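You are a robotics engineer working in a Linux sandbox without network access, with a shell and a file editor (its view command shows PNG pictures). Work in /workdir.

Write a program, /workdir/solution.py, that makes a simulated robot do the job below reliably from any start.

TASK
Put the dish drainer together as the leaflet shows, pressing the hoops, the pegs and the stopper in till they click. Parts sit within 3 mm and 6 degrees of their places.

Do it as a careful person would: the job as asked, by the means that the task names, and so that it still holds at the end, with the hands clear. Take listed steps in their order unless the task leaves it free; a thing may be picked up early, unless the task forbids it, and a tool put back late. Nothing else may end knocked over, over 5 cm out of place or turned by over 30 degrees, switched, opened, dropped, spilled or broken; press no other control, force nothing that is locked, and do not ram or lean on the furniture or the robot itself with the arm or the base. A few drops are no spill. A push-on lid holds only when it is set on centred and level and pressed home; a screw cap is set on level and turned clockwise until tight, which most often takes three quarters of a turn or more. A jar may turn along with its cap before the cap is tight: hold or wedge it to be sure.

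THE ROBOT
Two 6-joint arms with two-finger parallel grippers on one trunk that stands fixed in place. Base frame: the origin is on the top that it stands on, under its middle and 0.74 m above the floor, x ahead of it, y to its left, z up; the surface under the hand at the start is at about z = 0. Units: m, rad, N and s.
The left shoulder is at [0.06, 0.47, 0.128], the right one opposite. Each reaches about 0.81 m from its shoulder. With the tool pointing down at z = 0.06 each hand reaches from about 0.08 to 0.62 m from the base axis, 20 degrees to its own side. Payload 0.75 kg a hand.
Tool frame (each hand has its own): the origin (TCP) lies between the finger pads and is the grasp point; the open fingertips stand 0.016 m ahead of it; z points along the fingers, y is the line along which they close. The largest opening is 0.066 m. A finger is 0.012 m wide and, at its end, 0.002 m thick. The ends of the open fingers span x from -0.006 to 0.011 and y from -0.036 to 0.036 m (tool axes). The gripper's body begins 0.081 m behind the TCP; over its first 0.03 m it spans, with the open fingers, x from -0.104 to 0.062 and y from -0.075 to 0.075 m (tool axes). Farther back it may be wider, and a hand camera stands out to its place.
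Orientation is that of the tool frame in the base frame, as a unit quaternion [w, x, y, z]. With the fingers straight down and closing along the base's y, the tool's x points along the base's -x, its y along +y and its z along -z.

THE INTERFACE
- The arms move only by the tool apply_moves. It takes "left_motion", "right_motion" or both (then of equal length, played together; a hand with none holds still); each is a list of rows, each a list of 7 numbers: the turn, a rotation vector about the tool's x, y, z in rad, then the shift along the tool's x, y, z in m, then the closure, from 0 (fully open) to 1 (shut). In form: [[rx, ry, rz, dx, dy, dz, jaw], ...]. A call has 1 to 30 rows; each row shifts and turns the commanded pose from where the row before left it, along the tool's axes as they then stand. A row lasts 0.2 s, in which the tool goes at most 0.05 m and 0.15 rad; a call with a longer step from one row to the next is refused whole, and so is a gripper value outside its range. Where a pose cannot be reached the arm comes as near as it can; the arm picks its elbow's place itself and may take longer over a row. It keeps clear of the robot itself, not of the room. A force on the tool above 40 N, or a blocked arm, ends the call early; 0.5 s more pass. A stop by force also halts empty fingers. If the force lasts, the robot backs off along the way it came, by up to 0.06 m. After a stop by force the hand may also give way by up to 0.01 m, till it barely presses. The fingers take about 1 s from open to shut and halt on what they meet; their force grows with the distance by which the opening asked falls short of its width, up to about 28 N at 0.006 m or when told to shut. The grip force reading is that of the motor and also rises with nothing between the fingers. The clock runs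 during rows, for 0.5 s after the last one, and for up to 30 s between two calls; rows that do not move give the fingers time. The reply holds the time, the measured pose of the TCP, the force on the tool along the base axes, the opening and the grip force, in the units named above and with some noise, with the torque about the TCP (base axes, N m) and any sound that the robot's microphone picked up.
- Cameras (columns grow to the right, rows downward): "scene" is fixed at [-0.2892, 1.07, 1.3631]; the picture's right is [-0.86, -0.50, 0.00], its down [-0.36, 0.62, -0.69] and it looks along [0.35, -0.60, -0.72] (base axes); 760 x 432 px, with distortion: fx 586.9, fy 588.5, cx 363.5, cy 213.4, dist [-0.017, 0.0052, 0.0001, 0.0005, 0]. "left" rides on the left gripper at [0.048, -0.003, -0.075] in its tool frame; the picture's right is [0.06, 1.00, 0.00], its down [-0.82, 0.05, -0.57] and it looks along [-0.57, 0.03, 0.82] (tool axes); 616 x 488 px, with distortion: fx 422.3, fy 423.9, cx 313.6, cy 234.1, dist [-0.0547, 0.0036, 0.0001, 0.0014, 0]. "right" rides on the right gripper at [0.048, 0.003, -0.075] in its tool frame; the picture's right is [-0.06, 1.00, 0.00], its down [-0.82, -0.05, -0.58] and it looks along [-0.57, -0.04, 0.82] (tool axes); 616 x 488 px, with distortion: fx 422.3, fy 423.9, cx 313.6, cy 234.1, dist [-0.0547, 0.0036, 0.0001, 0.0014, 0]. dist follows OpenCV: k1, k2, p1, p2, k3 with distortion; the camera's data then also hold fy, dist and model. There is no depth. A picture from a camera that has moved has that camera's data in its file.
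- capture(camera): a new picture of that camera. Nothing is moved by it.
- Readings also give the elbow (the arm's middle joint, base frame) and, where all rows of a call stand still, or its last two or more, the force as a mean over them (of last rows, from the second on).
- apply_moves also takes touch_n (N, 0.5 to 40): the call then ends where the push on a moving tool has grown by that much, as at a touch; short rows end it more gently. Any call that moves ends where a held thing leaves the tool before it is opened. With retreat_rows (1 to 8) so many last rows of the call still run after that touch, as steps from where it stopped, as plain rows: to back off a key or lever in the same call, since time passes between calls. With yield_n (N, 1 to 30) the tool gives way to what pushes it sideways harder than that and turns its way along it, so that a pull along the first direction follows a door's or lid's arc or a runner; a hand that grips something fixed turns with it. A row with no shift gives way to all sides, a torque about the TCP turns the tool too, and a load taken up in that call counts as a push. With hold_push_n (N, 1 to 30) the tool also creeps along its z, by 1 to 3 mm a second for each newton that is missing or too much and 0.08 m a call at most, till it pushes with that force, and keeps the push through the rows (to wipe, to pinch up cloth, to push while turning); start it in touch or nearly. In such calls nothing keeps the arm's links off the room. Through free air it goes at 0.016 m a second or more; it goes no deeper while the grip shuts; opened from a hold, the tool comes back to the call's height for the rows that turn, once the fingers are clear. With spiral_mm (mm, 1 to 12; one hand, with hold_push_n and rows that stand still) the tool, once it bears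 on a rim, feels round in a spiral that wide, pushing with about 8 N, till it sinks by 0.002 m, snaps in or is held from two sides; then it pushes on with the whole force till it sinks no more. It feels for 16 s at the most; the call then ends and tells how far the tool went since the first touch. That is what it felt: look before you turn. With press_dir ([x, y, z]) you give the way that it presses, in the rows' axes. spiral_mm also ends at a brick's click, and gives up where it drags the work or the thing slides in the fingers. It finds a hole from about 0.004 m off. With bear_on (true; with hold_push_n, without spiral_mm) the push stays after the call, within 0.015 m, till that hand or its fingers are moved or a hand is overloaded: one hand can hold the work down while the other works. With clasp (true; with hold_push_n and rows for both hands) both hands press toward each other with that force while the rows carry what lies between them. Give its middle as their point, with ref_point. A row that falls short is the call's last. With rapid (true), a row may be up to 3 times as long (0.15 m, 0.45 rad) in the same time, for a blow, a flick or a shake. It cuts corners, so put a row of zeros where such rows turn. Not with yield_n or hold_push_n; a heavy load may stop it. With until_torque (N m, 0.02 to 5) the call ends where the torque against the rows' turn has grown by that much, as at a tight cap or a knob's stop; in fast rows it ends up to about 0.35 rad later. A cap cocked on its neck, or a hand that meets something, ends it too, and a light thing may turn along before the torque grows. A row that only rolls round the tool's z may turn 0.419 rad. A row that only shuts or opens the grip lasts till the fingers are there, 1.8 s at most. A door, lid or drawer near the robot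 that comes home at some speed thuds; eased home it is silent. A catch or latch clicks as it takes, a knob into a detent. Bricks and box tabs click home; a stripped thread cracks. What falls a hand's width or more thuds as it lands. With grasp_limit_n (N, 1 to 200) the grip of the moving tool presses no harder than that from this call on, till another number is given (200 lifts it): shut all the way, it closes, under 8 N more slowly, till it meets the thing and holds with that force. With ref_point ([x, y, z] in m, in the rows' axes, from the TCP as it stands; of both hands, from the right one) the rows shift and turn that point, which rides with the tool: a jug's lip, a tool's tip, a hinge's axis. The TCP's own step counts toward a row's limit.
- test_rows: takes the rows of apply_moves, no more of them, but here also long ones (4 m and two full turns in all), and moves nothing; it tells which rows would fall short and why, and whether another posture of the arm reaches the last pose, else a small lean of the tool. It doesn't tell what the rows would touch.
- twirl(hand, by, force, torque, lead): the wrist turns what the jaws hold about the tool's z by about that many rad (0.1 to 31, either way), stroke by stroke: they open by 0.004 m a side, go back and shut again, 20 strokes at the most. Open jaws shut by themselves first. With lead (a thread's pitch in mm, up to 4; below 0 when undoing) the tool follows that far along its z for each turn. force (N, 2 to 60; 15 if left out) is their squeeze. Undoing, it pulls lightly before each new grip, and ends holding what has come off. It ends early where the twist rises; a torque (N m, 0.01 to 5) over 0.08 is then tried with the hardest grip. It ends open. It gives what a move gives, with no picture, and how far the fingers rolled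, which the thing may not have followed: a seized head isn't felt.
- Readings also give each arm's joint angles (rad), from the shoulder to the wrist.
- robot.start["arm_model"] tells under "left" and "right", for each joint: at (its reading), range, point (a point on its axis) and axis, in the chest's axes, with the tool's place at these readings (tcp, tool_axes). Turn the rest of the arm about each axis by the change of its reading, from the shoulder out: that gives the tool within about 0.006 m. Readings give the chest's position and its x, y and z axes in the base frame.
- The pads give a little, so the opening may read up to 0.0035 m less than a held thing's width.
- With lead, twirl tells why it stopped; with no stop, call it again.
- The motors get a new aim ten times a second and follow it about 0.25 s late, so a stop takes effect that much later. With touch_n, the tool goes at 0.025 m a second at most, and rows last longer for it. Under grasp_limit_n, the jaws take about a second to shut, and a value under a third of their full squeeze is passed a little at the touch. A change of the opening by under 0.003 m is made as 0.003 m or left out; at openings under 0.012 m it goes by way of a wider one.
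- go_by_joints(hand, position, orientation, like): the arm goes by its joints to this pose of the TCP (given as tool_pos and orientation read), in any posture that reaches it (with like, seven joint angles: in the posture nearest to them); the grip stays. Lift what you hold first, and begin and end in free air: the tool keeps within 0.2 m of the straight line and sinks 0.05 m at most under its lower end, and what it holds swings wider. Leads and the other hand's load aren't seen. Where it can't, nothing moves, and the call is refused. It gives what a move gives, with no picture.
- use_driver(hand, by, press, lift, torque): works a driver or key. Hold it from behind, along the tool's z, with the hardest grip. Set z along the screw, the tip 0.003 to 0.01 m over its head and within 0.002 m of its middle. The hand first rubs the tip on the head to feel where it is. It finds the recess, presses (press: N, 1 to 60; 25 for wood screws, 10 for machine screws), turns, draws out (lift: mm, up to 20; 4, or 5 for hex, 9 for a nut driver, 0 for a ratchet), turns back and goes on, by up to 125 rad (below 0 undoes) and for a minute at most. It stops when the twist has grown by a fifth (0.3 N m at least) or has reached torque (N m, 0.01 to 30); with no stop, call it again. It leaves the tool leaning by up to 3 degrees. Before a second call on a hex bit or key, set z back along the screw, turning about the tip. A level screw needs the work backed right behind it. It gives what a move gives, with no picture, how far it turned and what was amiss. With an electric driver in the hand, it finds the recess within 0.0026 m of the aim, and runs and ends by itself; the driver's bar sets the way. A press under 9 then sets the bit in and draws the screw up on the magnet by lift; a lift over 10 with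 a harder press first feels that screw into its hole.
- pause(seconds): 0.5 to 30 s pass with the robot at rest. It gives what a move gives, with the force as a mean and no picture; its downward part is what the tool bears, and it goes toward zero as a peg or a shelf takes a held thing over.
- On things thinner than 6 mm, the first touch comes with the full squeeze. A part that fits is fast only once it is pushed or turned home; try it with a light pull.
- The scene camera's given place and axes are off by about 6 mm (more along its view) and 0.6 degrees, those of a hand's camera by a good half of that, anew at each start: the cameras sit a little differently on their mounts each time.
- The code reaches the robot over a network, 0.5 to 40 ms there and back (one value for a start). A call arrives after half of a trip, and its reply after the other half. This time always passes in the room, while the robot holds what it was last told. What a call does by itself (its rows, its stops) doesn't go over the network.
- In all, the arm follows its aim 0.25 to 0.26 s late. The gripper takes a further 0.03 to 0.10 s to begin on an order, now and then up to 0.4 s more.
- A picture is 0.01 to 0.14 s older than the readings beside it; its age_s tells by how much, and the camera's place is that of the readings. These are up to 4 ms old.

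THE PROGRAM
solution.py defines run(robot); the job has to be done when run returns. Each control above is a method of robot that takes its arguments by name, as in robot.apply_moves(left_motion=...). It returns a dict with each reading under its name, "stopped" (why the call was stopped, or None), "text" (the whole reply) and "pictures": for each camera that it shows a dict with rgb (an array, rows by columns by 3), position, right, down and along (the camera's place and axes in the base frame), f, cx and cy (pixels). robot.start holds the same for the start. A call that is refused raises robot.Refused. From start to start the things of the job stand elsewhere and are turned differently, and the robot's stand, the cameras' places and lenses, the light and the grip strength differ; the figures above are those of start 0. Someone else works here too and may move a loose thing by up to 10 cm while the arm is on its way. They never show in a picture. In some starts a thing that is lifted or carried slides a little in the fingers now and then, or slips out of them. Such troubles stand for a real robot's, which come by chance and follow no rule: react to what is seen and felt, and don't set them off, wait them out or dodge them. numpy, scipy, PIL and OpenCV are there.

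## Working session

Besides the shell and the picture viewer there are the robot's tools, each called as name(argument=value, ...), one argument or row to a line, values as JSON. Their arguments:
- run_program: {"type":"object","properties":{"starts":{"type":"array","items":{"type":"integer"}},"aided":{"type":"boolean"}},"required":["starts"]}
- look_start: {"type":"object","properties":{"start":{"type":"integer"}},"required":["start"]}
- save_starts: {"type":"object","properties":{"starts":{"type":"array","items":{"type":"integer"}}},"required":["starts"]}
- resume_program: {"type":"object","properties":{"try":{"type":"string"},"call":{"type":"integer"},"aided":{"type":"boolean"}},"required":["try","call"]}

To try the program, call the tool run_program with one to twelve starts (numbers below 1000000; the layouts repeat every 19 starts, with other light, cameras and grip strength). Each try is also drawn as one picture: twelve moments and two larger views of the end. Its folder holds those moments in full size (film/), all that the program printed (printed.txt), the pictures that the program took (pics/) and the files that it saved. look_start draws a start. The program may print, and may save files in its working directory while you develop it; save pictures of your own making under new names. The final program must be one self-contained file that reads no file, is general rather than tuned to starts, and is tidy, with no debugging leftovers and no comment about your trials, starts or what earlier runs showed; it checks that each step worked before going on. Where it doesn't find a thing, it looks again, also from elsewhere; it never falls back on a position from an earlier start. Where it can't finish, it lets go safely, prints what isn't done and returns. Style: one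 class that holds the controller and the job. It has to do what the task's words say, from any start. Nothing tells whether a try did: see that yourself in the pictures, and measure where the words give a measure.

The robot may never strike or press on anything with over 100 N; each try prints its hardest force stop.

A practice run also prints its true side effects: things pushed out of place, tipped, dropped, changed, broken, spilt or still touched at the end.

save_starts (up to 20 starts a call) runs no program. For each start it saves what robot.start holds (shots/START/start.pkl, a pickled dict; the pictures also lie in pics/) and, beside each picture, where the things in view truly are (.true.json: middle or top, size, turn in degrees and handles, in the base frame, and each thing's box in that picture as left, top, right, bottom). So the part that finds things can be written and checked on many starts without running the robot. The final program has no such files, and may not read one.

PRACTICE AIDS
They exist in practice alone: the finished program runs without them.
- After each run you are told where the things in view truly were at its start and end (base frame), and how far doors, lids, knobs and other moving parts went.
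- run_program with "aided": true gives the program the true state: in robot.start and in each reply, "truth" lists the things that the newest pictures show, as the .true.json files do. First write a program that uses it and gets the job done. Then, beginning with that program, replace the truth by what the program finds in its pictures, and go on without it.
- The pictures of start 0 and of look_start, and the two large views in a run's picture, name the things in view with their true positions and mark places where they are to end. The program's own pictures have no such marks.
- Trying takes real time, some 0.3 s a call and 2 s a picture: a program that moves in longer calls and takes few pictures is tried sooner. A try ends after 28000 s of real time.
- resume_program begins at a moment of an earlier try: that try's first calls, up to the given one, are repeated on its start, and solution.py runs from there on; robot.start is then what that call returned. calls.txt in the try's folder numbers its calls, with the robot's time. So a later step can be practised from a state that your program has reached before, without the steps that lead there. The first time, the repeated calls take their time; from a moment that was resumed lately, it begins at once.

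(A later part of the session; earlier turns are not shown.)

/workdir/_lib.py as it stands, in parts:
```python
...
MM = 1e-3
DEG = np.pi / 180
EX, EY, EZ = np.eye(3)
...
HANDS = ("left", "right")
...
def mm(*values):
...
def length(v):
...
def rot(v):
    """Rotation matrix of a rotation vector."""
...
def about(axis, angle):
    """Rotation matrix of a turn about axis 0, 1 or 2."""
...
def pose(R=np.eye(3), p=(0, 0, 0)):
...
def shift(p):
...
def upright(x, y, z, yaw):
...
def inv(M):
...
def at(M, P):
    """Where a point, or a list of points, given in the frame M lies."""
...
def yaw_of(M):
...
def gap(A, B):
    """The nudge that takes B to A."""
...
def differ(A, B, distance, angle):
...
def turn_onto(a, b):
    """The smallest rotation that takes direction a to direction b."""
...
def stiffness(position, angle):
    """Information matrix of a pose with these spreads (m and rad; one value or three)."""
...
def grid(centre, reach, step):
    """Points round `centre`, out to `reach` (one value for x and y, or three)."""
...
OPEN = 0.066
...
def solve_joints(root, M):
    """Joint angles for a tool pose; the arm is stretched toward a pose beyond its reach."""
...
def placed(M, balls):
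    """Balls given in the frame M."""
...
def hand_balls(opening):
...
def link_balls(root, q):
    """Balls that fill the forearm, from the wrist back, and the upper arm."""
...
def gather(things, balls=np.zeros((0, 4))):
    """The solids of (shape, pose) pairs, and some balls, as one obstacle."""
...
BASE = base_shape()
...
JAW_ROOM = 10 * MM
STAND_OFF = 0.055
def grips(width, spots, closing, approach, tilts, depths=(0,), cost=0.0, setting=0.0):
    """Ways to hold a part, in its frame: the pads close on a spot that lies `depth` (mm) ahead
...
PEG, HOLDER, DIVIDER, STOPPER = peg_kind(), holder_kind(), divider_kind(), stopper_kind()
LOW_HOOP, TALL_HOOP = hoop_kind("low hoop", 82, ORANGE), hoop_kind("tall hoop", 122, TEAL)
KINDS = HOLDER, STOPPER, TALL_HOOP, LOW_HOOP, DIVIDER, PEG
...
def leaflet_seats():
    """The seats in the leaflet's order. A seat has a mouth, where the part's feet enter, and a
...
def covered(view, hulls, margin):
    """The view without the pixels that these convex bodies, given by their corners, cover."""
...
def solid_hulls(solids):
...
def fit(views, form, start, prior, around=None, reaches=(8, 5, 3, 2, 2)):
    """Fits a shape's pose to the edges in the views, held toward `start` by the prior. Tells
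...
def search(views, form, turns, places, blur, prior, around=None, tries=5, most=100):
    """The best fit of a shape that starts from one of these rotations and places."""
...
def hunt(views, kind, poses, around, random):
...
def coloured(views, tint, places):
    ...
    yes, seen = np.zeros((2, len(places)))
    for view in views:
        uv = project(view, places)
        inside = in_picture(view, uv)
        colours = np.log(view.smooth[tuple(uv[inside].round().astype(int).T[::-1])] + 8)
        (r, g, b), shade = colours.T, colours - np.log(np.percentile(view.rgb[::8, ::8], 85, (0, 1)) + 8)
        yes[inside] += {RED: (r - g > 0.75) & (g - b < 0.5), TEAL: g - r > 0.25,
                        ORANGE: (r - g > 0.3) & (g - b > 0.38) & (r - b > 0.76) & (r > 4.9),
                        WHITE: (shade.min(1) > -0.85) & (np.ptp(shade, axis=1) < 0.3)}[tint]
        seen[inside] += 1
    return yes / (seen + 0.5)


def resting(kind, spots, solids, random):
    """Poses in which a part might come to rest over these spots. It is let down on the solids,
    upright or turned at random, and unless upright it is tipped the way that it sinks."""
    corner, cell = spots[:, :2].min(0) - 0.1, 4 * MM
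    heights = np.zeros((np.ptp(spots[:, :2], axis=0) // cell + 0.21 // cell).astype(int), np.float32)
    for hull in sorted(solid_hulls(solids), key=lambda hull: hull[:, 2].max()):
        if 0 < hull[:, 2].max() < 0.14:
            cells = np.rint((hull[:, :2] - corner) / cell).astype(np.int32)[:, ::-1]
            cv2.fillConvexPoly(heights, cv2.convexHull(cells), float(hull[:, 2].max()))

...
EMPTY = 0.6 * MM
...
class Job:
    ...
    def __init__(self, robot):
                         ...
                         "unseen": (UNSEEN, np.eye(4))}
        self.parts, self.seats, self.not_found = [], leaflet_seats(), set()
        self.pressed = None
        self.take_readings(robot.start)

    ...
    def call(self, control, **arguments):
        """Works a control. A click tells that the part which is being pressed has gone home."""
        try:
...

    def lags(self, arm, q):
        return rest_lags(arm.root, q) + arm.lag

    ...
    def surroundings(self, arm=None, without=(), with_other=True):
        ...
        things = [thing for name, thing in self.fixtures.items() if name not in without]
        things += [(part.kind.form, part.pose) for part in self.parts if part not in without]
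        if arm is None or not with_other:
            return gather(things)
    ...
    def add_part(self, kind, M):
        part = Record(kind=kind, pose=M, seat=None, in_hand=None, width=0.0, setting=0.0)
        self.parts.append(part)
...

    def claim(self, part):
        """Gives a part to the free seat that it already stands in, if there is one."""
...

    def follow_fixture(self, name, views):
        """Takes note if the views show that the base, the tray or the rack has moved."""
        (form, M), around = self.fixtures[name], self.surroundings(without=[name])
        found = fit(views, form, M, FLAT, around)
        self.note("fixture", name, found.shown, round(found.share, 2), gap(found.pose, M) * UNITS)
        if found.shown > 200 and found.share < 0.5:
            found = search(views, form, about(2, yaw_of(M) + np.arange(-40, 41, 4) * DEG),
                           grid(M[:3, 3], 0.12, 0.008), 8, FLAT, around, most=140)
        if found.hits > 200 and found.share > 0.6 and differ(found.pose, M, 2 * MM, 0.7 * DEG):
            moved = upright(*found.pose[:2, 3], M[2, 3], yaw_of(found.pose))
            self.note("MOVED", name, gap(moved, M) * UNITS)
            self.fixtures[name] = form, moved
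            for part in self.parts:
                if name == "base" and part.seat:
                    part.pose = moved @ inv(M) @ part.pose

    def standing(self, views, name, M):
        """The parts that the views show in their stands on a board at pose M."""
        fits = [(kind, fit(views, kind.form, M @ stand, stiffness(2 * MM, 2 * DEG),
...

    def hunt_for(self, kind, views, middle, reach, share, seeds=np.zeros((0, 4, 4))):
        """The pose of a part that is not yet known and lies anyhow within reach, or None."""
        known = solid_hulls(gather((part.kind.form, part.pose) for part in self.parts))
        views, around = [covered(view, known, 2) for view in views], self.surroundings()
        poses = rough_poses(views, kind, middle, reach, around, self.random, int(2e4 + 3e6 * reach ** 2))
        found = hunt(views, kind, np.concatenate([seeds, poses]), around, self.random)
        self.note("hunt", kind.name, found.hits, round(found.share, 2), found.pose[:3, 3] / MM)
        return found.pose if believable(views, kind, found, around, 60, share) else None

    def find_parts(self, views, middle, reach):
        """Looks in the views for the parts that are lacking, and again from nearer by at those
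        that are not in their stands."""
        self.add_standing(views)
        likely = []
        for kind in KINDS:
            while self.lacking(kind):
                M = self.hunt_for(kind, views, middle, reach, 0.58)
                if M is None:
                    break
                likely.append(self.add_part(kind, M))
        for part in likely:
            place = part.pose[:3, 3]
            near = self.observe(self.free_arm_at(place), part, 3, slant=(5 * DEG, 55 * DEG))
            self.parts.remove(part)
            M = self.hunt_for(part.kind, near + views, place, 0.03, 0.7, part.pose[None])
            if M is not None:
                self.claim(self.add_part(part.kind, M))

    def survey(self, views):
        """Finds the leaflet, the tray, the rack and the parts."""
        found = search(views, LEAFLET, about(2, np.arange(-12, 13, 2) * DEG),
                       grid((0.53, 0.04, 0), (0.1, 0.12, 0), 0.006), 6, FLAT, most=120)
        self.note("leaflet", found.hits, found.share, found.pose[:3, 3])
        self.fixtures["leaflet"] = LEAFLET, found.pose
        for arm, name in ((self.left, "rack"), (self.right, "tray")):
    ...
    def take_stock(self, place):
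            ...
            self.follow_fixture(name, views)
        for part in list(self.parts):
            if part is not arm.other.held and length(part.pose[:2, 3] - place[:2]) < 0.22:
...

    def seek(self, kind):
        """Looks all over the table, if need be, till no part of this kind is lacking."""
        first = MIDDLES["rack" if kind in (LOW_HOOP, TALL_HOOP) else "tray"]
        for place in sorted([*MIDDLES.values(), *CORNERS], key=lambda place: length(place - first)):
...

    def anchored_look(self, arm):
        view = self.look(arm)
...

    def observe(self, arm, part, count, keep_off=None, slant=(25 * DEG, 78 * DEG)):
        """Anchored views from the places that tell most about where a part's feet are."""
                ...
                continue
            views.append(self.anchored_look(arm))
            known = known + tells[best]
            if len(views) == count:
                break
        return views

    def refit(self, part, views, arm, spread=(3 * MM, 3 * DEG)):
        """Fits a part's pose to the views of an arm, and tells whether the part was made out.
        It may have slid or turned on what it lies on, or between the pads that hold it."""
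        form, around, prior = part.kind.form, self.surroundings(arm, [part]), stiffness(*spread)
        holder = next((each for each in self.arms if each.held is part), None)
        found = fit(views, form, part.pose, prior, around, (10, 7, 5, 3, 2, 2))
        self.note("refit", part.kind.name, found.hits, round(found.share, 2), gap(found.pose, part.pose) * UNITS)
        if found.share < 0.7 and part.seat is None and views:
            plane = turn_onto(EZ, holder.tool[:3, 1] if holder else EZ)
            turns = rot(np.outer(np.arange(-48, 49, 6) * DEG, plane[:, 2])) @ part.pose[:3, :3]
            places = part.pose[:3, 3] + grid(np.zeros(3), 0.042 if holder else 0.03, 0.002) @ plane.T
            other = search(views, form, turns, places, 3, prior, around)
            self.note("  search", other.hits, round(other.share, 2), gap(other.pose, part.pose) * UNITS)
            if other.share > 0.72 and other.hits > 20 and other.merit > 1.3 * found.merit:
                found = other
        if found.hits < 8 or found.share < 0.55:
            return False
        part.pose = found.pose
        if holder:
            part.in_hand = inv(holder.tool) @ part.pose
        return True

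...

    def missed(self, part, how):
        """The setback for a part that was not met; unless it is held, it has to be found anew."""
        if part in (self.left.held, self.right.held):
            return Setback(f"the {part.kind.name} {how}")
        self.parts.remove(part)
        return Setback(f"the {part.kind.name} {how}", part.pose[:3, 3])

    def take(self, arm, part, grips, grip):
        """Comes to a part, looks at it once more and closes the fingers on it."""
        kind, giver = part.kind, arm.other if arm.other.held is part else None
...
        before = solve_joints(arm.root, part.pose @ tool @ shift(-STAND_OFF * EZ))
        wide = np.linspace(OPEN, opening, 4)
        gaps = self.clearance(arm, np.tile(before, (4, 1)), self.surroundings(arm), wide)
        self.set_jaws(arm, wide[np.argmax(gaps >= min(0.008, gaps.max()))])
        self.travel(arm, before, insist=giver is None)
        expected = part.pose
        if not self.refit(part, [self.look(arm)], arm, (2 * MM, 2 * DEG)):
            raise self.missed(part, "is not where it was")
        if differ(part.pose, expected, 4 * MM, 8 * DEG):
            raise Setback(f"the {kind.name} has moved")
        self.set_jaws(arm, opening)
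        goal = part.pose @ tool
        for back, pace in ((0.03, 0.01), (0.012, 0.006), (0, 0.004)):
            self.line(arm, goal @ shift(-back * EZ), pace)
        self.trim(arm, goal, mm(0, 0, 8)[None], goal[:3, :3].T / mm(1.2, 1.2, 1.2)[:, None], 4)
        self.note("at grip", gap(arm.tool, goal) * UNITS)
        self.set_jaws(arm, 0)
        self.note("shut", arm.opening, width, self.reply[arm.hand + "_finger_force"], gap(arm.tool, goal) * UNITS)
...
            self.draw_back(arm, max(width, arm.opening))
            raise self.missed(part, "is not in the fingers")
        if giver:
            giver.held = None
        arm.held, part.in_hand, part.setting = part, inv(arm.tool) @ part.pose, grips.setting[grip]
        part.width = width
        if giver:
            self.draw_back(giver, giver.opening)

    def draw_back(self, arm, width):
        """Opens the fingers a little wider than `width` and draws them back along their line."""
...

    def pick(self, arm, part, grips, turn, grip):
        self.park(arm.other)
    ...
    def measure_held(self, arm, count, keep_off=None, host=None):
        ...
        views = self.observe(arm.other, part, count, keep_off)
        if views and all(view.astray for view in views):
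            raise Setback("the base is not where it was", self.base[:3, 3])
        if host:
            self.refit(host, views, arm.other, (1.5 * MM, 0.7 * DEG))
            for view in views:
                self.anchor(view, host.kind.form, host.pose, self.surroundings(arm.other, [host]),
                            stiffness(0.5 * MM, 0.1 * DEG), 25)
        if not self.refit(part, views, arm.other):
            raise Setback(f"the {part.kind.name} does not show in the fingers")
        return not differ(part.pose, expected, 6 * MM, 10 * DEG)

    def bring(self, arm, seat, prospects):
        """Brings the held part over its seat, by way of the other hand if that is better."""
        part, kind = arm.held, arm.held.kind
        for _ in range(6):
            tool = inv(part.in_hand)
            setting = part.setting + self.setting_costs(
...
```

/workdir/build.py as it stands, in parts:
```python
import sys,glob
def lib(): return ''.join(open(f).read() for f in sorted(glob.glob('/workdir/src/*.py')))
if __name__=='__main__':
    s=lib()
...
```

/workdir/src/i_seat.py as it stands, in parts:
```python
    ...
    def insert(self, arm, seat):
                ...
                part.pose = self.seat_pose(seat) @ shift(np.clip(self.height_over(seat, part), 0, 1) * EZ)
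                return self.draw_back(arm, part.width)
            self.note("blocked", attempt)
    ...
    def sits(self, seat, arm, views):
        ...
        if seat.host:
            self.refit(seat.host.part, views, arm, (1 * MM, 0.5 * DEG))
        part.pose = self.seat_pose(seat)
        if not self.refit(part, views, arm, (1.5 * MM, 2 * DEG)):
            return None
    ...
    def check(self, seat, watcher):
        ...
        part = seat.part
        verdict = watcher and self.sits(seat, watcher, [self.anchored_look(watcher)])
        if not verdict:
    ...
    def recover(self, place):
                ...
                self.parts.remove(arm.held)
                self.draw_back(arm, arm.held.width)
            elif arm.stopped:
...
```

```bash
cd /workdir; cat > t24.py <<'EOF'
from off import *
KN={k.name:k for k in KINDS}
for run in sys.argv[1:]:
    L=load('runs/'+run,lambda d:any(d['held']) and d['n']<760); V=L['V']; G=[]
    for v in V:
        h=1-HANDS.index(v.hand)
        if not v.held[h]: continue
        if G and G[-1][0]==h and v.n-G[-1][1][-1].n<4 and np.allclose(G[-1][1][0].held[h][1],v.held[h][1],atol=1e-3) and len(G[-1][1])<3: G[-1][1].append(v)
        else: G.append((h,[v]))
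    o=[]; t=time.time()
    for h,vs in G:
        if len(vs)<2: continue
        for v in vs: v.cam=v.anchored
        v=vs[-1]; k,P=KN[v.held[h][0]],v.held[h][1]; root=L['cal'][HANDS[h]][3]
        around=gather([(KN[a].form,b) for a,b in v.parts if not np.allclose(b,P)]+[(BASE,v.base)],np.vstack([placed(v.tools[h],hand_balls(v.openings[h])),link_balls(root,v.qs[h])]))
        prior=stiffness(3*MM,3*DEG); f=fit(vs,k.form,P,prior,around,(10,7,5,3,2,2))
        plane=turn_onto(EZ,v.tools[h][:3,1]); turns=rot(np.outer(np.arange(-48,49,6)*DEG,plane[:,2]))@P[:3,:3]; places=P[:3,3]+grid(np.zeros(3),.042,.002)@plane.T
        g=search(vs,k.form,turns,places,3,prior,around)
        d=length(at(g.pose,k.feet)-at(f.pose,k.feet)).max()/MM
        if d>0.7 and g.merit>.8*f.merit or f.share<.68: print(run,v.n,k.name,'local %d %.2f search %d %.2f ratio %.2f'%(f.hits,f.share,g.hits,g.share,g.merit/f.merit),gap(g.pose,f.pose)*UNITS)
    print(run,len(G),'%.0fs'%(time.time()-t),flush=True)
EOF
(python3 t24.py 010_start9 010_start10 010_start12 010_start13 010_start14 > o1.txt 2>&1 & python3 t24.py 010_start15 010_start16 010_start17 010_start18 010_start30 > o2.txt 2>&1; wait); cat o1.txt o2.txt | cut -c5-150
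```

```text
start9 565 tall hoop local 211 0.76 search 243 0.85 ratio 1.45 [ 0.13 -0.06 -5.55  0.21  0.04  0.17]
start9 669 holder local 72 0.35 search 174 0.83 ratio 13.32 [  0.63  -0.11 -10.88  -0.02  -0.15  -0.27]
start9 20 13s
start10 566 holder local 117 0.57 search 116 0.56 ratio 0.97 [ 0.01  0.    0.01 -0.01 -0.   -0.  ]
start10 677 divider local 83 0.44 search 136 0.72 ratio 4.40 [ 0.96  0.83  0.02 -1.14  0.99 -1.62]
start10 684 divider local 29 0.16 search 135 0.78 ratio 103.21 [ 0.39 10.23 -0.63 -0.22 -1.16 -0.09]
start10 27 15s
start12 19 14s
start13 100 stopper local 44 0.66 search 45 0.67 ratio 1.07 [ 0.02 -0.03 -0.04  0.01  0.02  0.01]
start13 193 peg local 82 0.86 search 80 0.84 ratio 0.93 [ 0.65  0.51 -0.26 -0.1   0.13  0.  ]
start13 630 holder local 167 0.68 search 167 0.68 ratio 1.00 [-0.01  0.01  0.   -0.   -0.01  0.  ]
start13 19 13s
start14 18 15s
start15 399 low hoop local 33 0.27 search 107 0.80 ratio 28.68 [  6.31   5.07 -11.81  15.41  -6.01   6.3 ]
start15 563 holder local 200 0.64 search 202 0.65 ratio 1.03 [ 0.07 -0.04 -0.05 -0.05  0.02 -0.02]
start15 21 14s
start16 429 low hoop local 119 0.54 search 153 0.71 ratio 2.18 [-0.05 -0.17 -8.52  0.1  -0.01 -0.04]
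start16 437 low hoop local 137 0.64 search 185 0.76 ratio 1.88 [-0.01 -0.07 -5.88 -0.17 -0.01 -0.01]
start16 559 tall hoop local 170 0.60 search 232 0.78 ratio 2.26 [  0.25  -0.04 -15.46   0.13  -0.03  -0.  ]
start16 25 16s
start17 18 13s
start18 658 holder local 139 0.67 search 137 0.66 ratio 0.96 [-0.01  0.01  0.02  0.03 -0.03 -0.02]
start18 19 14s
start30 133 stopper local 32 0.50 search 30 0.47 ratio 0.82 [-0.03 -0.02 -0.    0.06  0.15 -0.09]
start30 138 stopper local 48 0.67 search 48 0.66 ratio 0.97 [-0.02 -0.06 -0.03  0.   -0.12  0.13]
start30 586 tall hoop local 157 0.72 search 187 0.87 ratio 1.75 [-0.    0.07 -6.36 -0.06  0.01 -0.07]
start30 602 tall hoop local 206 0.75 search 238 0.84 ratio 1.44 [-0.05 -0.   -6.57 -0.06  0.03 -0.03]
start30 24 17s
```

```bash
cd /workdir; mkdir -p old/c7; cp src/*.py old/c7/; cat > ed.py <<'EOF'
def sub(p,a,b):
    p='/workdir/src/'+p+'.py'; s=open(p).read(); assert s.count(a)==1,(p,a,s.count(a)); open(p,'w').write(s.replace(a,b))
def cut(p,a,b,new=''):
    p='/workdir/src/'+p+'.py'; s=open(p).read(); assert s.count(a)==1,(p,a,s.count(a)); i=s.index(a); j=s.index(b,i) if b else len(s); open(p,'w').write(s[:i]+new+s[j:])
EOF
python3 - <<'EOF'
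from ed import *
sub('f_job','''        self.parts, self.seats, self.not_found = [], leaflet_seats(), set()
        self.pressed = None
''','''        self.parts, self.doubts, self.seats, self.not_found = [], [], leaflet_seats(), set()
        self.pressed, self.knocks = None, 0
''')
cut('f_job','        """Works a control.','    def lags(','''        """Works a control and listens. A click tells that the part which is being pressed has
        gone home, a pop that a part has come out."""
        try:
            reply = getattr(self.robot, control)(**arguments)
        except self.robot.Refused as refusal:
            raise Setback(f"{control} was refused: {refusal}") from refusal
        heard = str(reply.get("heard"))
        if "snap" in heard and self.pressed:
            self.pressed.home = True
        if "pop" in heard:
            for seat in [self.pressed] if self.pressed else self.seats:
                seat.home, seat.done = seat.home and not seat.clicks, False
        return reply

''')
sub('f_job','''        things += [(part.kind.form, part.pose) for part in self.parts if part not in without]
''','''        things += [(part.kind.form, part.pose) for part in self.parts + self.doubts
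                   if part not in without]
''')
sub('g_find','''seat=None, in_hand=None, width=0.0, setting=0.0)''','''seat=None, in_hand=None, width=0.0, setting=0.0,
                      questioned=False)''')
sub('g_find','''    def claim(self, part):''','''    def doubt(self, part):
        """Takes a part off the known ones; its place is kept clear till it is found again."""
        self.parts.remove(part)
        self.doubts.append(part)

    def claim(self, part):''')
cut('g_find','    def follow_fixture(','    def standing(','''    def follow_fixture(self, name, views):
        """Takes note if the views show that the base, the tray or the rack has moved."""
        (form, M), around = self.fixtures[name], self.surroundings(without=[name])
        found = fit(views, form, M, FLAT, around)
        self.note("fixture", name, found.shown, round(found.share, 2), gap(found.pose, M) * UNITS)
        if found.shown > 200 and found.share < 0.5:
            other = search(views, form, about(2, yaw_of(M) + np.arange(-60, 61, 4) * DEG),
                           grid(M[:3, 3], 0.14, 0.008), 8, FLAT, around, tries=8, most=140)
            found = other if other.merit > 1.5 * found.merit else found
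        if found.hits > 200 and found.share > 0.36 and differ(found.pose, M, 2.5 * MM, 0.7 * DEG):
            moved = upright(*found.pose[:2, 3], M[2, 3], yaw_of(found.pose))
            self.note("MOVED", name, gap(moved, M) * UNITS)
            self.fixtures[name] = form, moved
            for part in self.parts:
                if name == "base" and part.seat:
                    part.pose = moved @ inv(M) @ part.pose

''')
cut('g_find','    def hunt_for(','    def survey(','''    def hunt_for(self, kind, views, middle, reach, share, seeds=np.zeros((0, 4, 4))):
        """The pose of a part that is not yet known and lies anyhow within reach, or None."""
        known = solid_hulls(gather((part.kind.form, part.pose) for part in self.parts))
        views = [covered(view, known, 2) for view in views]
        around = self.surroundings(without=self.doubts)
        poses = rough_poses(views, kind, middle, reach, around, self.random, int(2e4 + 3e6 * reach ** 2))
        found = hunt(views, kind, np.concatenate([seeds, poses]), around, self.random)
        self.note("hunt", kind.name, found.hits, round(found.share, 2), found.pose[:3, 3] / MM)
        return found.pose if believable(views, kind, found, around, 60, share) else None

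    def find_parts(self, views, middle, reach):
        """Looks in the views for the parts that are lacking, and again from nearer by at those
        that are not in their stands."""
        self.add_standing(views)
        likely = []
        for kind in KINDS:
            seeds = [part.pose for part in self.doubts if part.kind is kind]
            while self.lacking(kind):
                M = self.hunt_for(kind, views, middle, reach, 0.55, np.reshape(seeds, (-1, 4, 4)))
                if M is None:
                    break
                likely.append(self.add_part(kind, M))
        for part in likely:
            place = part.pose[:3, 3]
            near = self.observe(self.free_arm_at(place), part, 3, slant=(5 * DEG, 55 * DEG))
            self.doubt(part)
            M = self.hunt_for(part.kind, near + views, place, 0.03,
                              0.62 if part.kind in HOOPS else 0.7, part.pose[None])
            if M is not None:
                self.claim(self.add_part(part.kind, M))
        self.doubts = [each for each in self.doubts if self.lacking(each.kind) and all(
            length(part.pose[:3, 3] - each.pose[:3, 3]) > 0.02 for part in self.parts)]

''')
sub('g_find','kind in (LOW_HOOP, TALL_HOOP)','kind in HOOPS')
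sub('c_plus','LOW_HOOP, TALL_HOOP = hoop_kind','HOOPS = LOW_HOOP, TALL_HOOP = hoop_kind')
cut('g_find','''        for part in list(self.parts):''','    def seek(','''        for view in views:
            self.anchor_on_base(arm, view)
        for part in list(self.parts):
            if part is not arm.other.held and length(part.pose[:2, 3] - place[:2]) < 0.22:
                self.review(part, self.locate(part, views, arm))
        self.find_parts(views, place, 0.18)

    def review(self, part, found):
        """Acts on a new fit of a part that is not held: a seated one that seems amiss has to be
        checked again, and a loose one that does not show has to be looked for."""
        if found.shown < 50:
            return
        if part.seat:
            if found.share < 0.5 or differ(found.pose, part.pose, 3 * MM, 4 * DEG):
                part.seat.done = False
        elif found.share < 0.66:
            self.doubt(part)
        elif found.hits > 80:
            part.pose = found.pose

''')
cut('g_find','    def anchored_look(','    def observe(','''    def anchor_on_base(self, arm, view):
        self.anchor(view, BASE, self.base, self.surroundings(arm, ["base"]),
                    stiffness(1.5 * MM, 0.4 * DEG), 60)
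        return view

''')
sub('g_find','views.append(self.anchored_look(arm))','views.append(self.anchor_on_base(arm, self.look(arm)))')
sub('i_seat','[self.anchored_look(watcher)]','[self.anchor_on_base(watcher, self.look(watcher))]')
cut('g_find','''            if len(views) == count:
                break
        return views''',None,'''            if len(views) == count:
                break
        if not views:
            raise Setback(f"the {arm.hand} camera cannot get to the {part.kind.name}")
        if all(view.astray for view in views):
            raise Setback("the base is not where it was", self.base[:3, 3])
        return views

    def locate(self, part, views, arm, spread=(3 * MM, 3 * DEG)):
        """Fits a part to the views of an arm, from where it is thought to be."""
        found = fit(views, part.kind.form, part.pose, stiffness(*spread),
                    self.surroundings(arm, [part]), (10, 7, 5, 3, 2, 2))
        self.note("refit", part.kind.name, found.hits, round(found.share, 2), gap(found.pose, part.pose) * UNITS)
        return found

    def accept(self, part, found):
        """Takes a fit for the part's pose if it is good enough, and tells whether it was."""
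        if found.hits < 8 or found.share < 0.55:
            return False
        part.pose = found.pose
        for arm in self.arms:
            if arm.held is part:
                part.in_hand = inv(arm.tool) @ part.pose
        return True
''')
cut('h_hands','    def missed(','        if giver:\n            giver.held','''    def missed(self, part, how):
        """The setback for a part that was not met; unless it is held, it has to be found anew."""
        if part in (self.left.held, self.right.held):
            return Setback(f"the {part.kind.name} {how}")
        self.doubt(part)
        return Setback(f"the {part.kind.name} {how}", part.pose[:3, 3])

    def widest(self, arm, Q, openings, room):
        """The first of these openings that leaves the fingers room in all of these postures."""
        gaps = np.array([self.clearance(arm, Q, self.surroundings(arm), each).min() for each in openings])
        return openings[np.argmax(gaps >= min(room, gaps.max() - 0.3 * MM))]

    def confirm(self, arm, part):
        """Looks at a part from close by. If it is not where it was, a look round comes first."""
        found = self.locate(part, [self.look(arm)], arm, (2 * MM, 2 * DEG))
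        if differ(found.pose, part.pose, 4 * MM, 8 * DEG) or not self.accept(part, found):
            part.questioned = not part.questioned
            if part.questioned:
                raise Setback(f"the {part.kind.name} is not where it was",
                              None if arm.other.held is part else part.pose[:3, 3])

    def take(self, arm, part, grips, grip):
        """Comes to a part, looks at it once more and closes the fingers on it."""
        giver = arm.other if arm.other.held is part else None
        tool, width, opening = grips.tools[grip], grips.widths[grip], grips.openings[grip]
        approach = tool @ shift(np.outer((-STAND_OFF, -0.03, -0.012, 0), EZ))
        Q = solve_joints(arm.root, part.pose @ approach)
        self.set_jaws(arm, self.widest(arm, Q[:1], np.linspace(OPEN, opening, 4), 8 * MM))
        self.travel(arm, Q[0], insist=giver is None)
        self.confirm(arm, part)
        opening = self.widest(arm, Q[1:], np.minimum(opening + mm(12, 8, 4, 0), OPEN), 4.5 * MM)
        self.set_jaws(arm, opening)
        goal = part.pose @ tool
        for M, pace in zip(part.pose @ approach[1:], (0.01, 0.006, 0.004)):
            self.line(arm, M, pace)
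            if -goal[:3, 2] @ self.reply[arm.hand + "_wrist_force"] > 20:
                self.draw_back(arm, opening)
                raise self.missed(part, "could not be reached")
        self.trim(arm, goal, mm(0, 0, 8)[None], goal[:3, :3].T / (1.2 * MM), 4)
        self.note("at grip", opening / MM, gap(arm.tool, goal) * UNITS)
        self.set_jaws(arm, 0)
        self.note("shut", arm.opening / MM, width / MM, self.reply[arm.hand + "_finger_force"], gap(arm.tool, goal) * UNITS)
        if not max(width - grips.leeway, EMPTY) < arm.opening < width + 3 * MM:
            self.draw_back(arm, max(opening, arm.opening + JAW_ROOM))
            raise self.missed(part, "is not in the fingers")
''')
cut('h_hands','        if giver:\n            giver.held','    def pick(','''        arm.held, part.in_hand = part, inv(arm.tool) @ part.pose
        part.width, part.setting, part.questioned = width, grips.setting[grip], False
        if giver:
            self.draw_back(giver, giver.opening + JAW_ROOM)

    def draw_back(self, arm, opening):
        """Opens the fingers and draws them back along their line."""
        arm.held = None
        self.set_jaws(arm, opening + 2 * MM)
        self.line(arm, arm.tool @ shift(-STAND_OFF * EZ), 0.008, all_the_way=False)

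''')
sub('h_hands','''        self.parts.remove(part)
        self.draw_back(arm, part.width)
''','''        self.doubt(part)
        self.draw_back(arm, part.width + JAW_ROOM)
''')
sub('i_seat','return self.draw_back(arm, part.width)','return self.draw_back(arm, part.width + JAW_ROOM)')
sub('i_seat','self.draw_back(arm, arm.held.width)','self.draw_back(arm, JAW_ROOM)')
cut('h_hands','''        if views and all(view.astray''','        return not differ(part.pose, expected','''        if host:
            self.accept(host, self.locate(host, views, arm.other, (1.5 * MM, 0.7 * DEG)))
            for view in views:
                self.anchor(view, host.kind.form, host.pose, self.surroundings(arm.other, [host]),
                            stiffness(0.5 * MM, 0.1 * DEG), 25)
        found, pads = self.locate(part, views, arm.other), turn_onto(EZ, arm.tool[:3, 1])
        turns = rot(np.outer(np.arange(-48, 49, 6) * DEG, pads[:, 2])) @ part.pose[:3, :3]
        places = part.pose[:3, 3] + grid(np.zeros(3), 0.042, 0.002) @ pads.T
        slid = search(views, part.kind.form, turns, places, 3, stiffness(3 * MM, 3 * DEG),
                      self.surroundings(arm.other, [part]))
        if slid.merit > 1.15 * found.merit: self.note("  slid", slid.hits, round(slid.share, 2), gap(slid.pose, part.pose) * UNITS)
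        if not self.accept(part, slid if slid.merit > 1.15 * found.merit else found):
            raise Setback(f"the {part.kind.name} does not show in the fingers")
''')
sub('i_seat','self.refit(seat.host.part, views, arm, (1 * MM, 0.5 * DEG))','self.accept(seat.host.part, self.locate(seat.host.part, views, arm, (1 * MM, 0.5 * DEG)))')
sub('i_seat','self.refit(part, views, arm, (1.5 * MM, 2 * DEG))','self.accept(part, self.locate(part, views, arm, (1.5 * MM, 2 * DEG)))')
EOF
sed -n '/the job as a whole/,$p' src/i_seat.py
```

```text
    # -------------------------------------------------------------- the job as a whole

    def fetch(self, seat):
        """Brings a part over the seat and gives the arm that holds it."""
        for arm in self.arms:
            if arm.held:
                return self.bring(arm, seat, self.prospects(arm.held, seat))
        free = self.loose(seat.kind)
        if not free:
            raise DeadEnd(f"no {seat.kind.name} is to be seen")
        prospects = self.prospects(free[0], seat)
        choice = self.best_pick(free, seat.kind.grips, prospects)
        if choice is None:
            self.move_clear(free)
            raise Setback(f"the {seat.kind.name} had to be moved into the open")
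        return self.bring(self.pick(*choice), seat, prospects)

    def fill(self, seat):
        """Gets a part into the seat and home, and makes sure of it."""
        for arm in self.arms:
            if arm.held and (arm.held.kind is not seat.kind or seat.part or seat.setbacks % 5 == 4):
                self.put_down(arm)
        self.seek(seat.kind)
        watcher = None
        if not seat.part:
            arm = self.fetch(seat)
            self.insert(arm, seat)
            watcher = arm.other
        self.check(seat, watcher)
        if not seat.home:
            self.press_home(seat)
            self.check(seat, watcher)
        if not seat.home:
            raise Setback(f"the {seat.kind.name} is not right down")
        seat.done, self.pressed = True, None

    def recover(self, place):
        """Gets the arms and what is known of the table in order after a setback."""
        for arm in self.arms:
            if arm.stopped:
                self.relax(arm)
            if arm.held and arm.opening < EMPTY:
                self.note("lost", arm.held.kind.name, arm.held.pose[:3, 3])
                place = arm.held.pose[:3, 3]
                self.parts.remove(arm.held)
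                self.draw_back(arm, JAW_ROOM)
            elif arm.stopped:
                self.lift(arm, 0.03)
            if arm.stopped or arm.aim is None:
                self.regain_aim(arm)
                arm.stopped = False
        if place is not None and "unseen" not in self.fixtures:
            self.take_stock(place)

    def attempt(self, work, *arguments, tries=3):
        """Does a piece of work, again after a setback, and tells whether it got done."""
        place = None
        for _ in range(tries):
            try:
                self.recover(place)
                work(*arguments)
                return True
            except Setback as setback:
                self.note("SETBACK", setback)
                place = setback.place
        return False

    def next_seat(self):
        """The first seat in the leaflet's order that can be worked on."""
        return next((seat for seat in self.seats if not seat.done and not seat.blocked
                     and seat.setbacks < 12 and (not seat.host or seat.host.done)), None)

    def work_on(self, seat):
        """Fills a seat; one that is out of reach waits till another part has been cleared away."""
        self.now = seat
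        self.note("=====", seat.kind.name, self.seats.index(seat))
        try:
            self.fill(seat)
        except DeadEnd as setback:
            self.note("DEAD END", setback)
            seat.blocked = True
        except Setback:
            seat.setbacks += 1
            raise
        else:
            for other in self.seats:
                other.blocked = False

    def assemble(self):
        while self.next_seat():
            seat = self.next_seat()
            if not self.attempt(self.work_on, seat, tries=6):
                seat.setbacks += 1

    def leave(self):
        for arm in self.arms:
            if arm.held:
                self.put_down(arm)
        for arm in self.arms:
            self.park(arm)

    def run(self):
        if self.attempt(lambda: self.survey(self.calibrate())):
            self.assemble()
            self.attempt(self.take_stock, self.base[:3, 3])
            self.assemble()
        self.attempt(self.leave)
        undone = [seat.kind.name for seat in self.seats if not seat.done]
        print("Not in place: " + ", ".join(undone) if undone else "The drainer is put together.")
```

```bash
cd /workdir && ls && wc -l src/*.py && cat build.py ed.py && cat src/i_seat.py
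```

```text
_lib.py
a1.py
a10.py
a11.py
a12.py
a13.py
a2.py
a3.py
a4.py
a5.py
a6.py
a7.py
a8.py
a9.py
an1.py
an2.py
an3.py
build.py
dev
ed.py
fd.py
hf.py
holders.pkl
kin.py
m1.py
m2.py
m3.py
m4.py
m5.py
m6.py
m7.py
m8.py
m9.py
mem.log
mock.py
mont.py
o1.txt
o2.txt
off.py
old
pf.py
pics
plot.py
rng.sh
runs
shots
show.sh
solution.py
src
start0
t10.py
t11.py
t12.py
t13.py
t14.py
t15.py
t16.py
t17.py
t18.py
t19.py
t20.py
t21.py
t22.py
t23.py
t24.py
t3.py
t4.py
t5.py
t6.py
t7.py
t7d.py
t8.py
t9.py
tr.py
truth19.pkl
v
   273 src/a_geo.py
   176 src/b_shape.py
   139 src/c_parts.py
   167 src/c_plus.py
   305 src/d_vision.py
   390 src/f_job.py
   256 src/g_find.py
   227 src/h_hands.py
   256 src/i_seat.py
    12 src/z_dev.py
  2201 total
import sys,glob
def lib(): return ''.join(open(f).read() for f in sorted(glob.glob('/workdir/src/*.py')))
if __name__=='__main__':
    s=lib()
    for f in sys.argv[1:]: s+='\n'+open(f).read()
    open('/workdir/solution.py','w').write(s)
def sub(p,a,b):
    p='/workdir/src/'+p+'.py'; s=open(p).read(); assert s.count(a)==1,(p,a,s.count(a)); open(p,'w').write(s.replace(a,b))
def cut(p,a,b,new=''):
    p='/workdir/src/'+p+'.py'; s=open(p).read(); assert s.count(a)==1,(p,a,s.count(a)); i=s.index(a); j=s.index(b,i) if b else len(s); open(p,'w').write(s[:i]+new+s[j:])
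    # -------------------------------------------------------------- seating parts

    def push_of(self, arm):
        return self.reply[arm.hand + "_wrist_force"][2]

    def height_over(self, seat, part):
        """How high the part's feet are over their places."""
        return at(inv(self.seat_pose(seat)) @ part.pose, part.kind.feet.mean(0))[2] - part.kind.feet[0, 2]

    def line_up(self, arm, M, points, within):
        """Hovers so that the shoulder alone will lower the points to where pose M has them."""
        swing = jacobian(arm.root, arm.q, at(M, points.mean(0)))[:3, 1]
        swing /= swing[2]
        hover = shift(5 * MM * swing) @ M
        self.line(arm, hover, 0.003)
        shear = np.eye(3) - np.outer(swing - EZ, EZ)
        self.trim(arm, hover, points, shear / np.array([[within], [within], [3 * MM]]), 12)

    def dip(self, arm, point, level):
        """Lowers a point of the tool by the shoulder alone, and tells whether it got down to
        `level` without meeting anything."""
        spot = at(arm.tool, point)
        start, lever = arm.q[1], -jacobian(arm.root, arm.q, spot)[2, 1]
        for beyond in mm(-4, 0, 3, 6, 9):
            q = np.where(SHOULDER_LIFT, start + (spot[2] - level + beyond) / lever, arm.q)
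            self.follow(arm, np.linspace(arm.q, q, 4)[2:] if beyond < 0 else [q], 0)
            self.note("dip", (at(arm.tool, point)[2] - level) / MM, self.push_of(arm), self.tell_feet(arm))
            if at(arm.tool, point)[2] < level:
                return True
            if self.push_of(arm) > TOUCH + 3:
                break
        return False

    def press(self, arm, seat, point, most, lowest):
        """Presses a point of the tool down, harder and harder till a click or up to the force
        `most`, while the other joints hold their angles. Tells whether that force was reached."""
        start, lags = arm.q, self.lags(arm, arm.q)
        give = -COMPLIANCE * jacobian(arm.root, start, at(arm.tool, point))[2]
        rest = start - arm.offsets - np.where(SHOULDER_LIFT, lags[0], lags.mean(0))
        for step in range(1, 26):
            rest -= 0.5 * (arm.q - start) * (1 - SHOULDER_LIFT)
            aim = rest + give * np.where(SHOULDER_LIFT, 2.2 * step, max(self.push_of(arm) - 2, 0))
            clicked = seat.home
            try:
                self.send(arm, [aim, aim])
            except Setback:
                firm, arm.stopped = True, False
                break
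            force = self.reply[arm.hand + "_wrist_force"]
            self.note("press", (at(arm.tool, point)[2] - lowest) / MM, np.array(force), (arm.q - start) * 1e3, arm.opening / MM, self.tell_feet(arm))
            firm = force[2] > most or length(force) > 35
            if clicked or firm or at(arm.tool, point)[2] < lowest:
                break
        self.relax(arm)
        return firm

    def lower_into(self, arm, seat):
        """Lets the held part down into its seat, and tells whether it got to the bottom."""
        part, self.pressed, seat.home = arm.held, seat, False
        feet = at(part.in_hand, part.kind.feet)
        foot, bottom = feet.mean(0), at(self.seat_pose(seat), part.kind.feet.mean(0))[2]
        self.line_up(arm, self.tool_over(arm, seat, seat.depth), feet, seat.play)
        if not self.dip(arm, foot, bottom + seat.depth - 3.5 * MM):
            return False
        for height in np.arange(self.height_over(seat, part) - 8 * MM, -7 * MM, -8 * MM):
            self.line(arm, self.tool_over(arm, seat, max(height, 1 * MM)), 0.003, learning=0.2)
            self.note("sink", self.push_of(arm), self.tell_feet(arm))
            if self.push_of(arm) > TOUCH + 3:
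                break
        if self.height_over(seat, part) > 9 * MM:
            return False
        self.press(arm, seat, foot, 21 if seat.clicks else TOUCH, bottom - 1.5 * MM)
        if not seat.clicks:
            seat.home = self.height_over(seat, part) < 2.5 * MM
        return seat.home or seat.clicks and self.height_over(seat, part) < 5 * MM

    def insert(self, arm, seat):
        """Measures the held part over its seat, puts it in and lets go."""
        part = arm.held
        for attempt in range(5):
            M = self.tool_over(arm, seat, 0)
            ways = solve_joints(arm.root, np.array([M, M @ shift(-STAND_OFF * EZ)]))
            if not self.measure_held(arm, 3, self.balls_of(arm, ways).reshape(-1, 4),
                                     seat.host and seat.host.part):
                raise Setback(f"the {part.kind.name} has shifted in the fingers")
            if self.lower_into(arm, seat):
                seat.part, part.seat = part, seat
                part.pose = self.seat_pose(seat) @ shift(np.clip(self.height_over(seat, part), 0, 1) * EZ)
                return self.draw_back(arm, part.width + JAW_ROOM)
            self.note("blocked", attempt)
            self.lift(arm, seat.depth + HOVER - self.height_over(seat, part))
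        raise Setback(f"the {part.kind.name} does not go into its seat", part.pose[:3, 3])

    def press_home(self, seat):
        """Presses on a part with the tips of the shut fingers till it clicks. One that stays
        silent under several firm presses was home already."""
        part, self.pressed = seat.part, seat
        for top in at(part.pose, np.tile(part.kind.tops, (3, 1)))[:4]:
            tools = shift(top) @ FINGERTIPS
            tilts = np.arccos(-tools[:, 2, 2].clip(-1, 1))
            costs = np.array([self.holding_costs(arm, part, tools[None], 0 * tilts, HOVER)[0]
                              + 0.5 * joint_distance(solve_joints(arm.root, tools), arm.q)
                              for arm in self.arms]) + (tilts / (35 * DEG)) ** 2
            if np.isinf(costs.min()):
                continue
            side, best = np.unravel_index(costs.argmin(), costs.shape)
            arm, M = self.arms[side], tools[best]
            tip = at(inv(M), top)
            self.note("fingertips", arm.hand, tilts[best] / DEG, top)
            self.set_jaws(arm, 0)
            self.travel(arm, solve_joints(arm.root, shift(0.016 * EZ) @ M))
            self.line_up(arm, M, tip[None], 1 * MM)
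            seat.presses += self.press(arm, seat, tip, 32, top[2] - 7 * MM)
            self.lift(arm, 0.03)
            if seat.home or seat.presses > 3:
                seat.home = True
                return
        raise Setback(f"the {part.kind.name} does not click")

    def sits(self, seat, arm, views):
        """Whether the views show the seat's part in its place, or None if they do not show it."""
        part = seat.part
        if seat.host:
            self.accept(seat.host.part, self.locate(seat.host.part, views, arm, (1 * MM, 0.5 * DEG)))
        part.pose = self.seat_pose(seat)
        if not self.accept(part, self.locate(part, views, arm, (1.5 * MM, 2 * DEG))):
            return None
        self.note("check", gap(part.pose, self.seat_pose(seat)) * UNITS)
        return not differ(part.pose, self.seat_pose(seat), (2.7 if seat.home else 6) * MM, 5 * DEG)

    def check(self, seat, watcher):
        """Makes sure by eye that a part sits in its place. One that is not even near it counts
        as loose again."""
        part = seat.part
        verdict = watcher and self.sits(seat, watcher, [self.anchor_on_base(watcher, self.look(watcher))])
        if not verdict:
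            arm = self.free_arm_at(part.pose[:3, 3])
            verdict = self.sits(seat, arm, self.observe(arm, part, 3))
        if verdict:
            if seat.home and seat.clicks:
                part.pose = self.seat_pose(seat)
            return
        seat.home = False
        if verdict is None or not seat.clicks or differ(part.pose, self.seat_pose(seat), 8 * MM, 6 * DEG):
            seat.part = part.seat = None
            raise self.missed(part, "does not sit in its place")

    # -------------------------------------------------------------- the job as a whole

    def fetch(self, seat):
        """Brings a part over the seat and gives the arm that holds it."""
        for arm in self.arms:
            if arm.held:
                return self.bring(arm, seat, self.prospects(arm.held, seat))
        free = self.loose(seat.kind)
        if not free:
            raise DeadEnd(f"no {seat.kind.name} is to be seen")
        prospects = self.prospects(free[0], seat)
        choice = self.best_pick(free, seat.kind.grips, prospects)
        if choice is None:
            self.move_clear(free)
            raise Setback(f"the {seat.kind.name} had to be moved into the open")
        return self.bring(self.pick(*choice), seat, prospects)

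    def fill(self, seat):
        """Gets a part into the seat and home, and makes sure of it."""
        for arm in self.arms:
            if arm.held and (arm.held.kind is not seat.kind or seat.part or seat.setbacks % 5 == 4):
                self.put_down(arm)
        self.seek(seat.kind)
        watcher = None
        if not seat.part:
            arm = self.fetch(seat)
            self.insert(arm, seat)
            watcher = arm.other
        self.check(seat, watcher)
        if not seat.home:
            self.press_home(seat)
            self.check(seat, watcher)
        if not seat.home:
            raise Setback(f"the {seat.kind.name} is not right down")
        seat.done, self.pressed = True, None

    def recover(self, place):
        """Gets the arms and what is known of the table in order after a setback."""
        for arm in self.arms:
            if arm.stopped:
                self.relax(arm)
            if arm.held and arm.opening < EMPTY:
                self.note("lost", arm.held.kind.name, arm.held.pose[:3, 3])
                place = arm.held.pose[:3, 3]
                self.parts.remove(arm.held)
                self.draw_back(arm, JAW_ROOM)
            elif arm.stopped:
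                self.lift(arm, 0.03)
            if arm.stopped or arm.aim is None:
                self.regain_aim(arm)
                arm.stopped = False
        if place is not None and "unseen" not in self.fixtures:
            self.take_stock(place)

    def attempt(self, work, *arguments, tries=3):
        """Does a piece of work, again after a setback, and tells whether it got done."""
        place = None
        for _ in range(tries):
            try:
                self.recover(place)
                work(*arguments)
                return True
            except Setback as setback:
                self.note("SETBACK", setback)
                place = setback.place
        return False

    def next_seat(self):
        """The first seat in the leaflet's order that can be worked on."""
        return next((seat for seat in self.seats if not seat.done and not seat.blocked
                     and seat.setbacks < 12 and (not seat.host or seat.host.done)), None)

    def work_on(self, seat):
        """Fills a seat; one that is out of reach waits till another part has been cleared away."""
        self.now = seat
        self.note("=====", seat.kind.name, self.seats.index(seat))
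        try:
            self.fill(seat)
        except DeadEnd as setback:
            self.note("DEAD END", setback)
            seat.blocked = True
        except Setback:
            seat.setbacks += 1
            raise
        else:
            for other in self.seats:
                other.blocked = False

    def assemble(self):
        while self.next_seat():
            seat = self.next_seat()
            if not self.attempt(self.work_on, seat, tries=6):
                seat.setbacks += 1

    def leave(self):
        for arm in self.arms:
            if arm.held:
                self.put_down(arm)
        for arm in self.arms:
            self.park(arm)

    def run(self):
        if self.attempt(lambda: self.survey(self.calibrate())):
            self.assemble()
            self.attempt(self.take_stock, self.base[:3, 3])
            self.assemble()
        self.attempt(self.leave)
        undone = [seat.kind.name for seat in self.seats if not seat.done]
        print("Not in place: " + ", ".join(undone) if undone else "The drainer is put together.")
```

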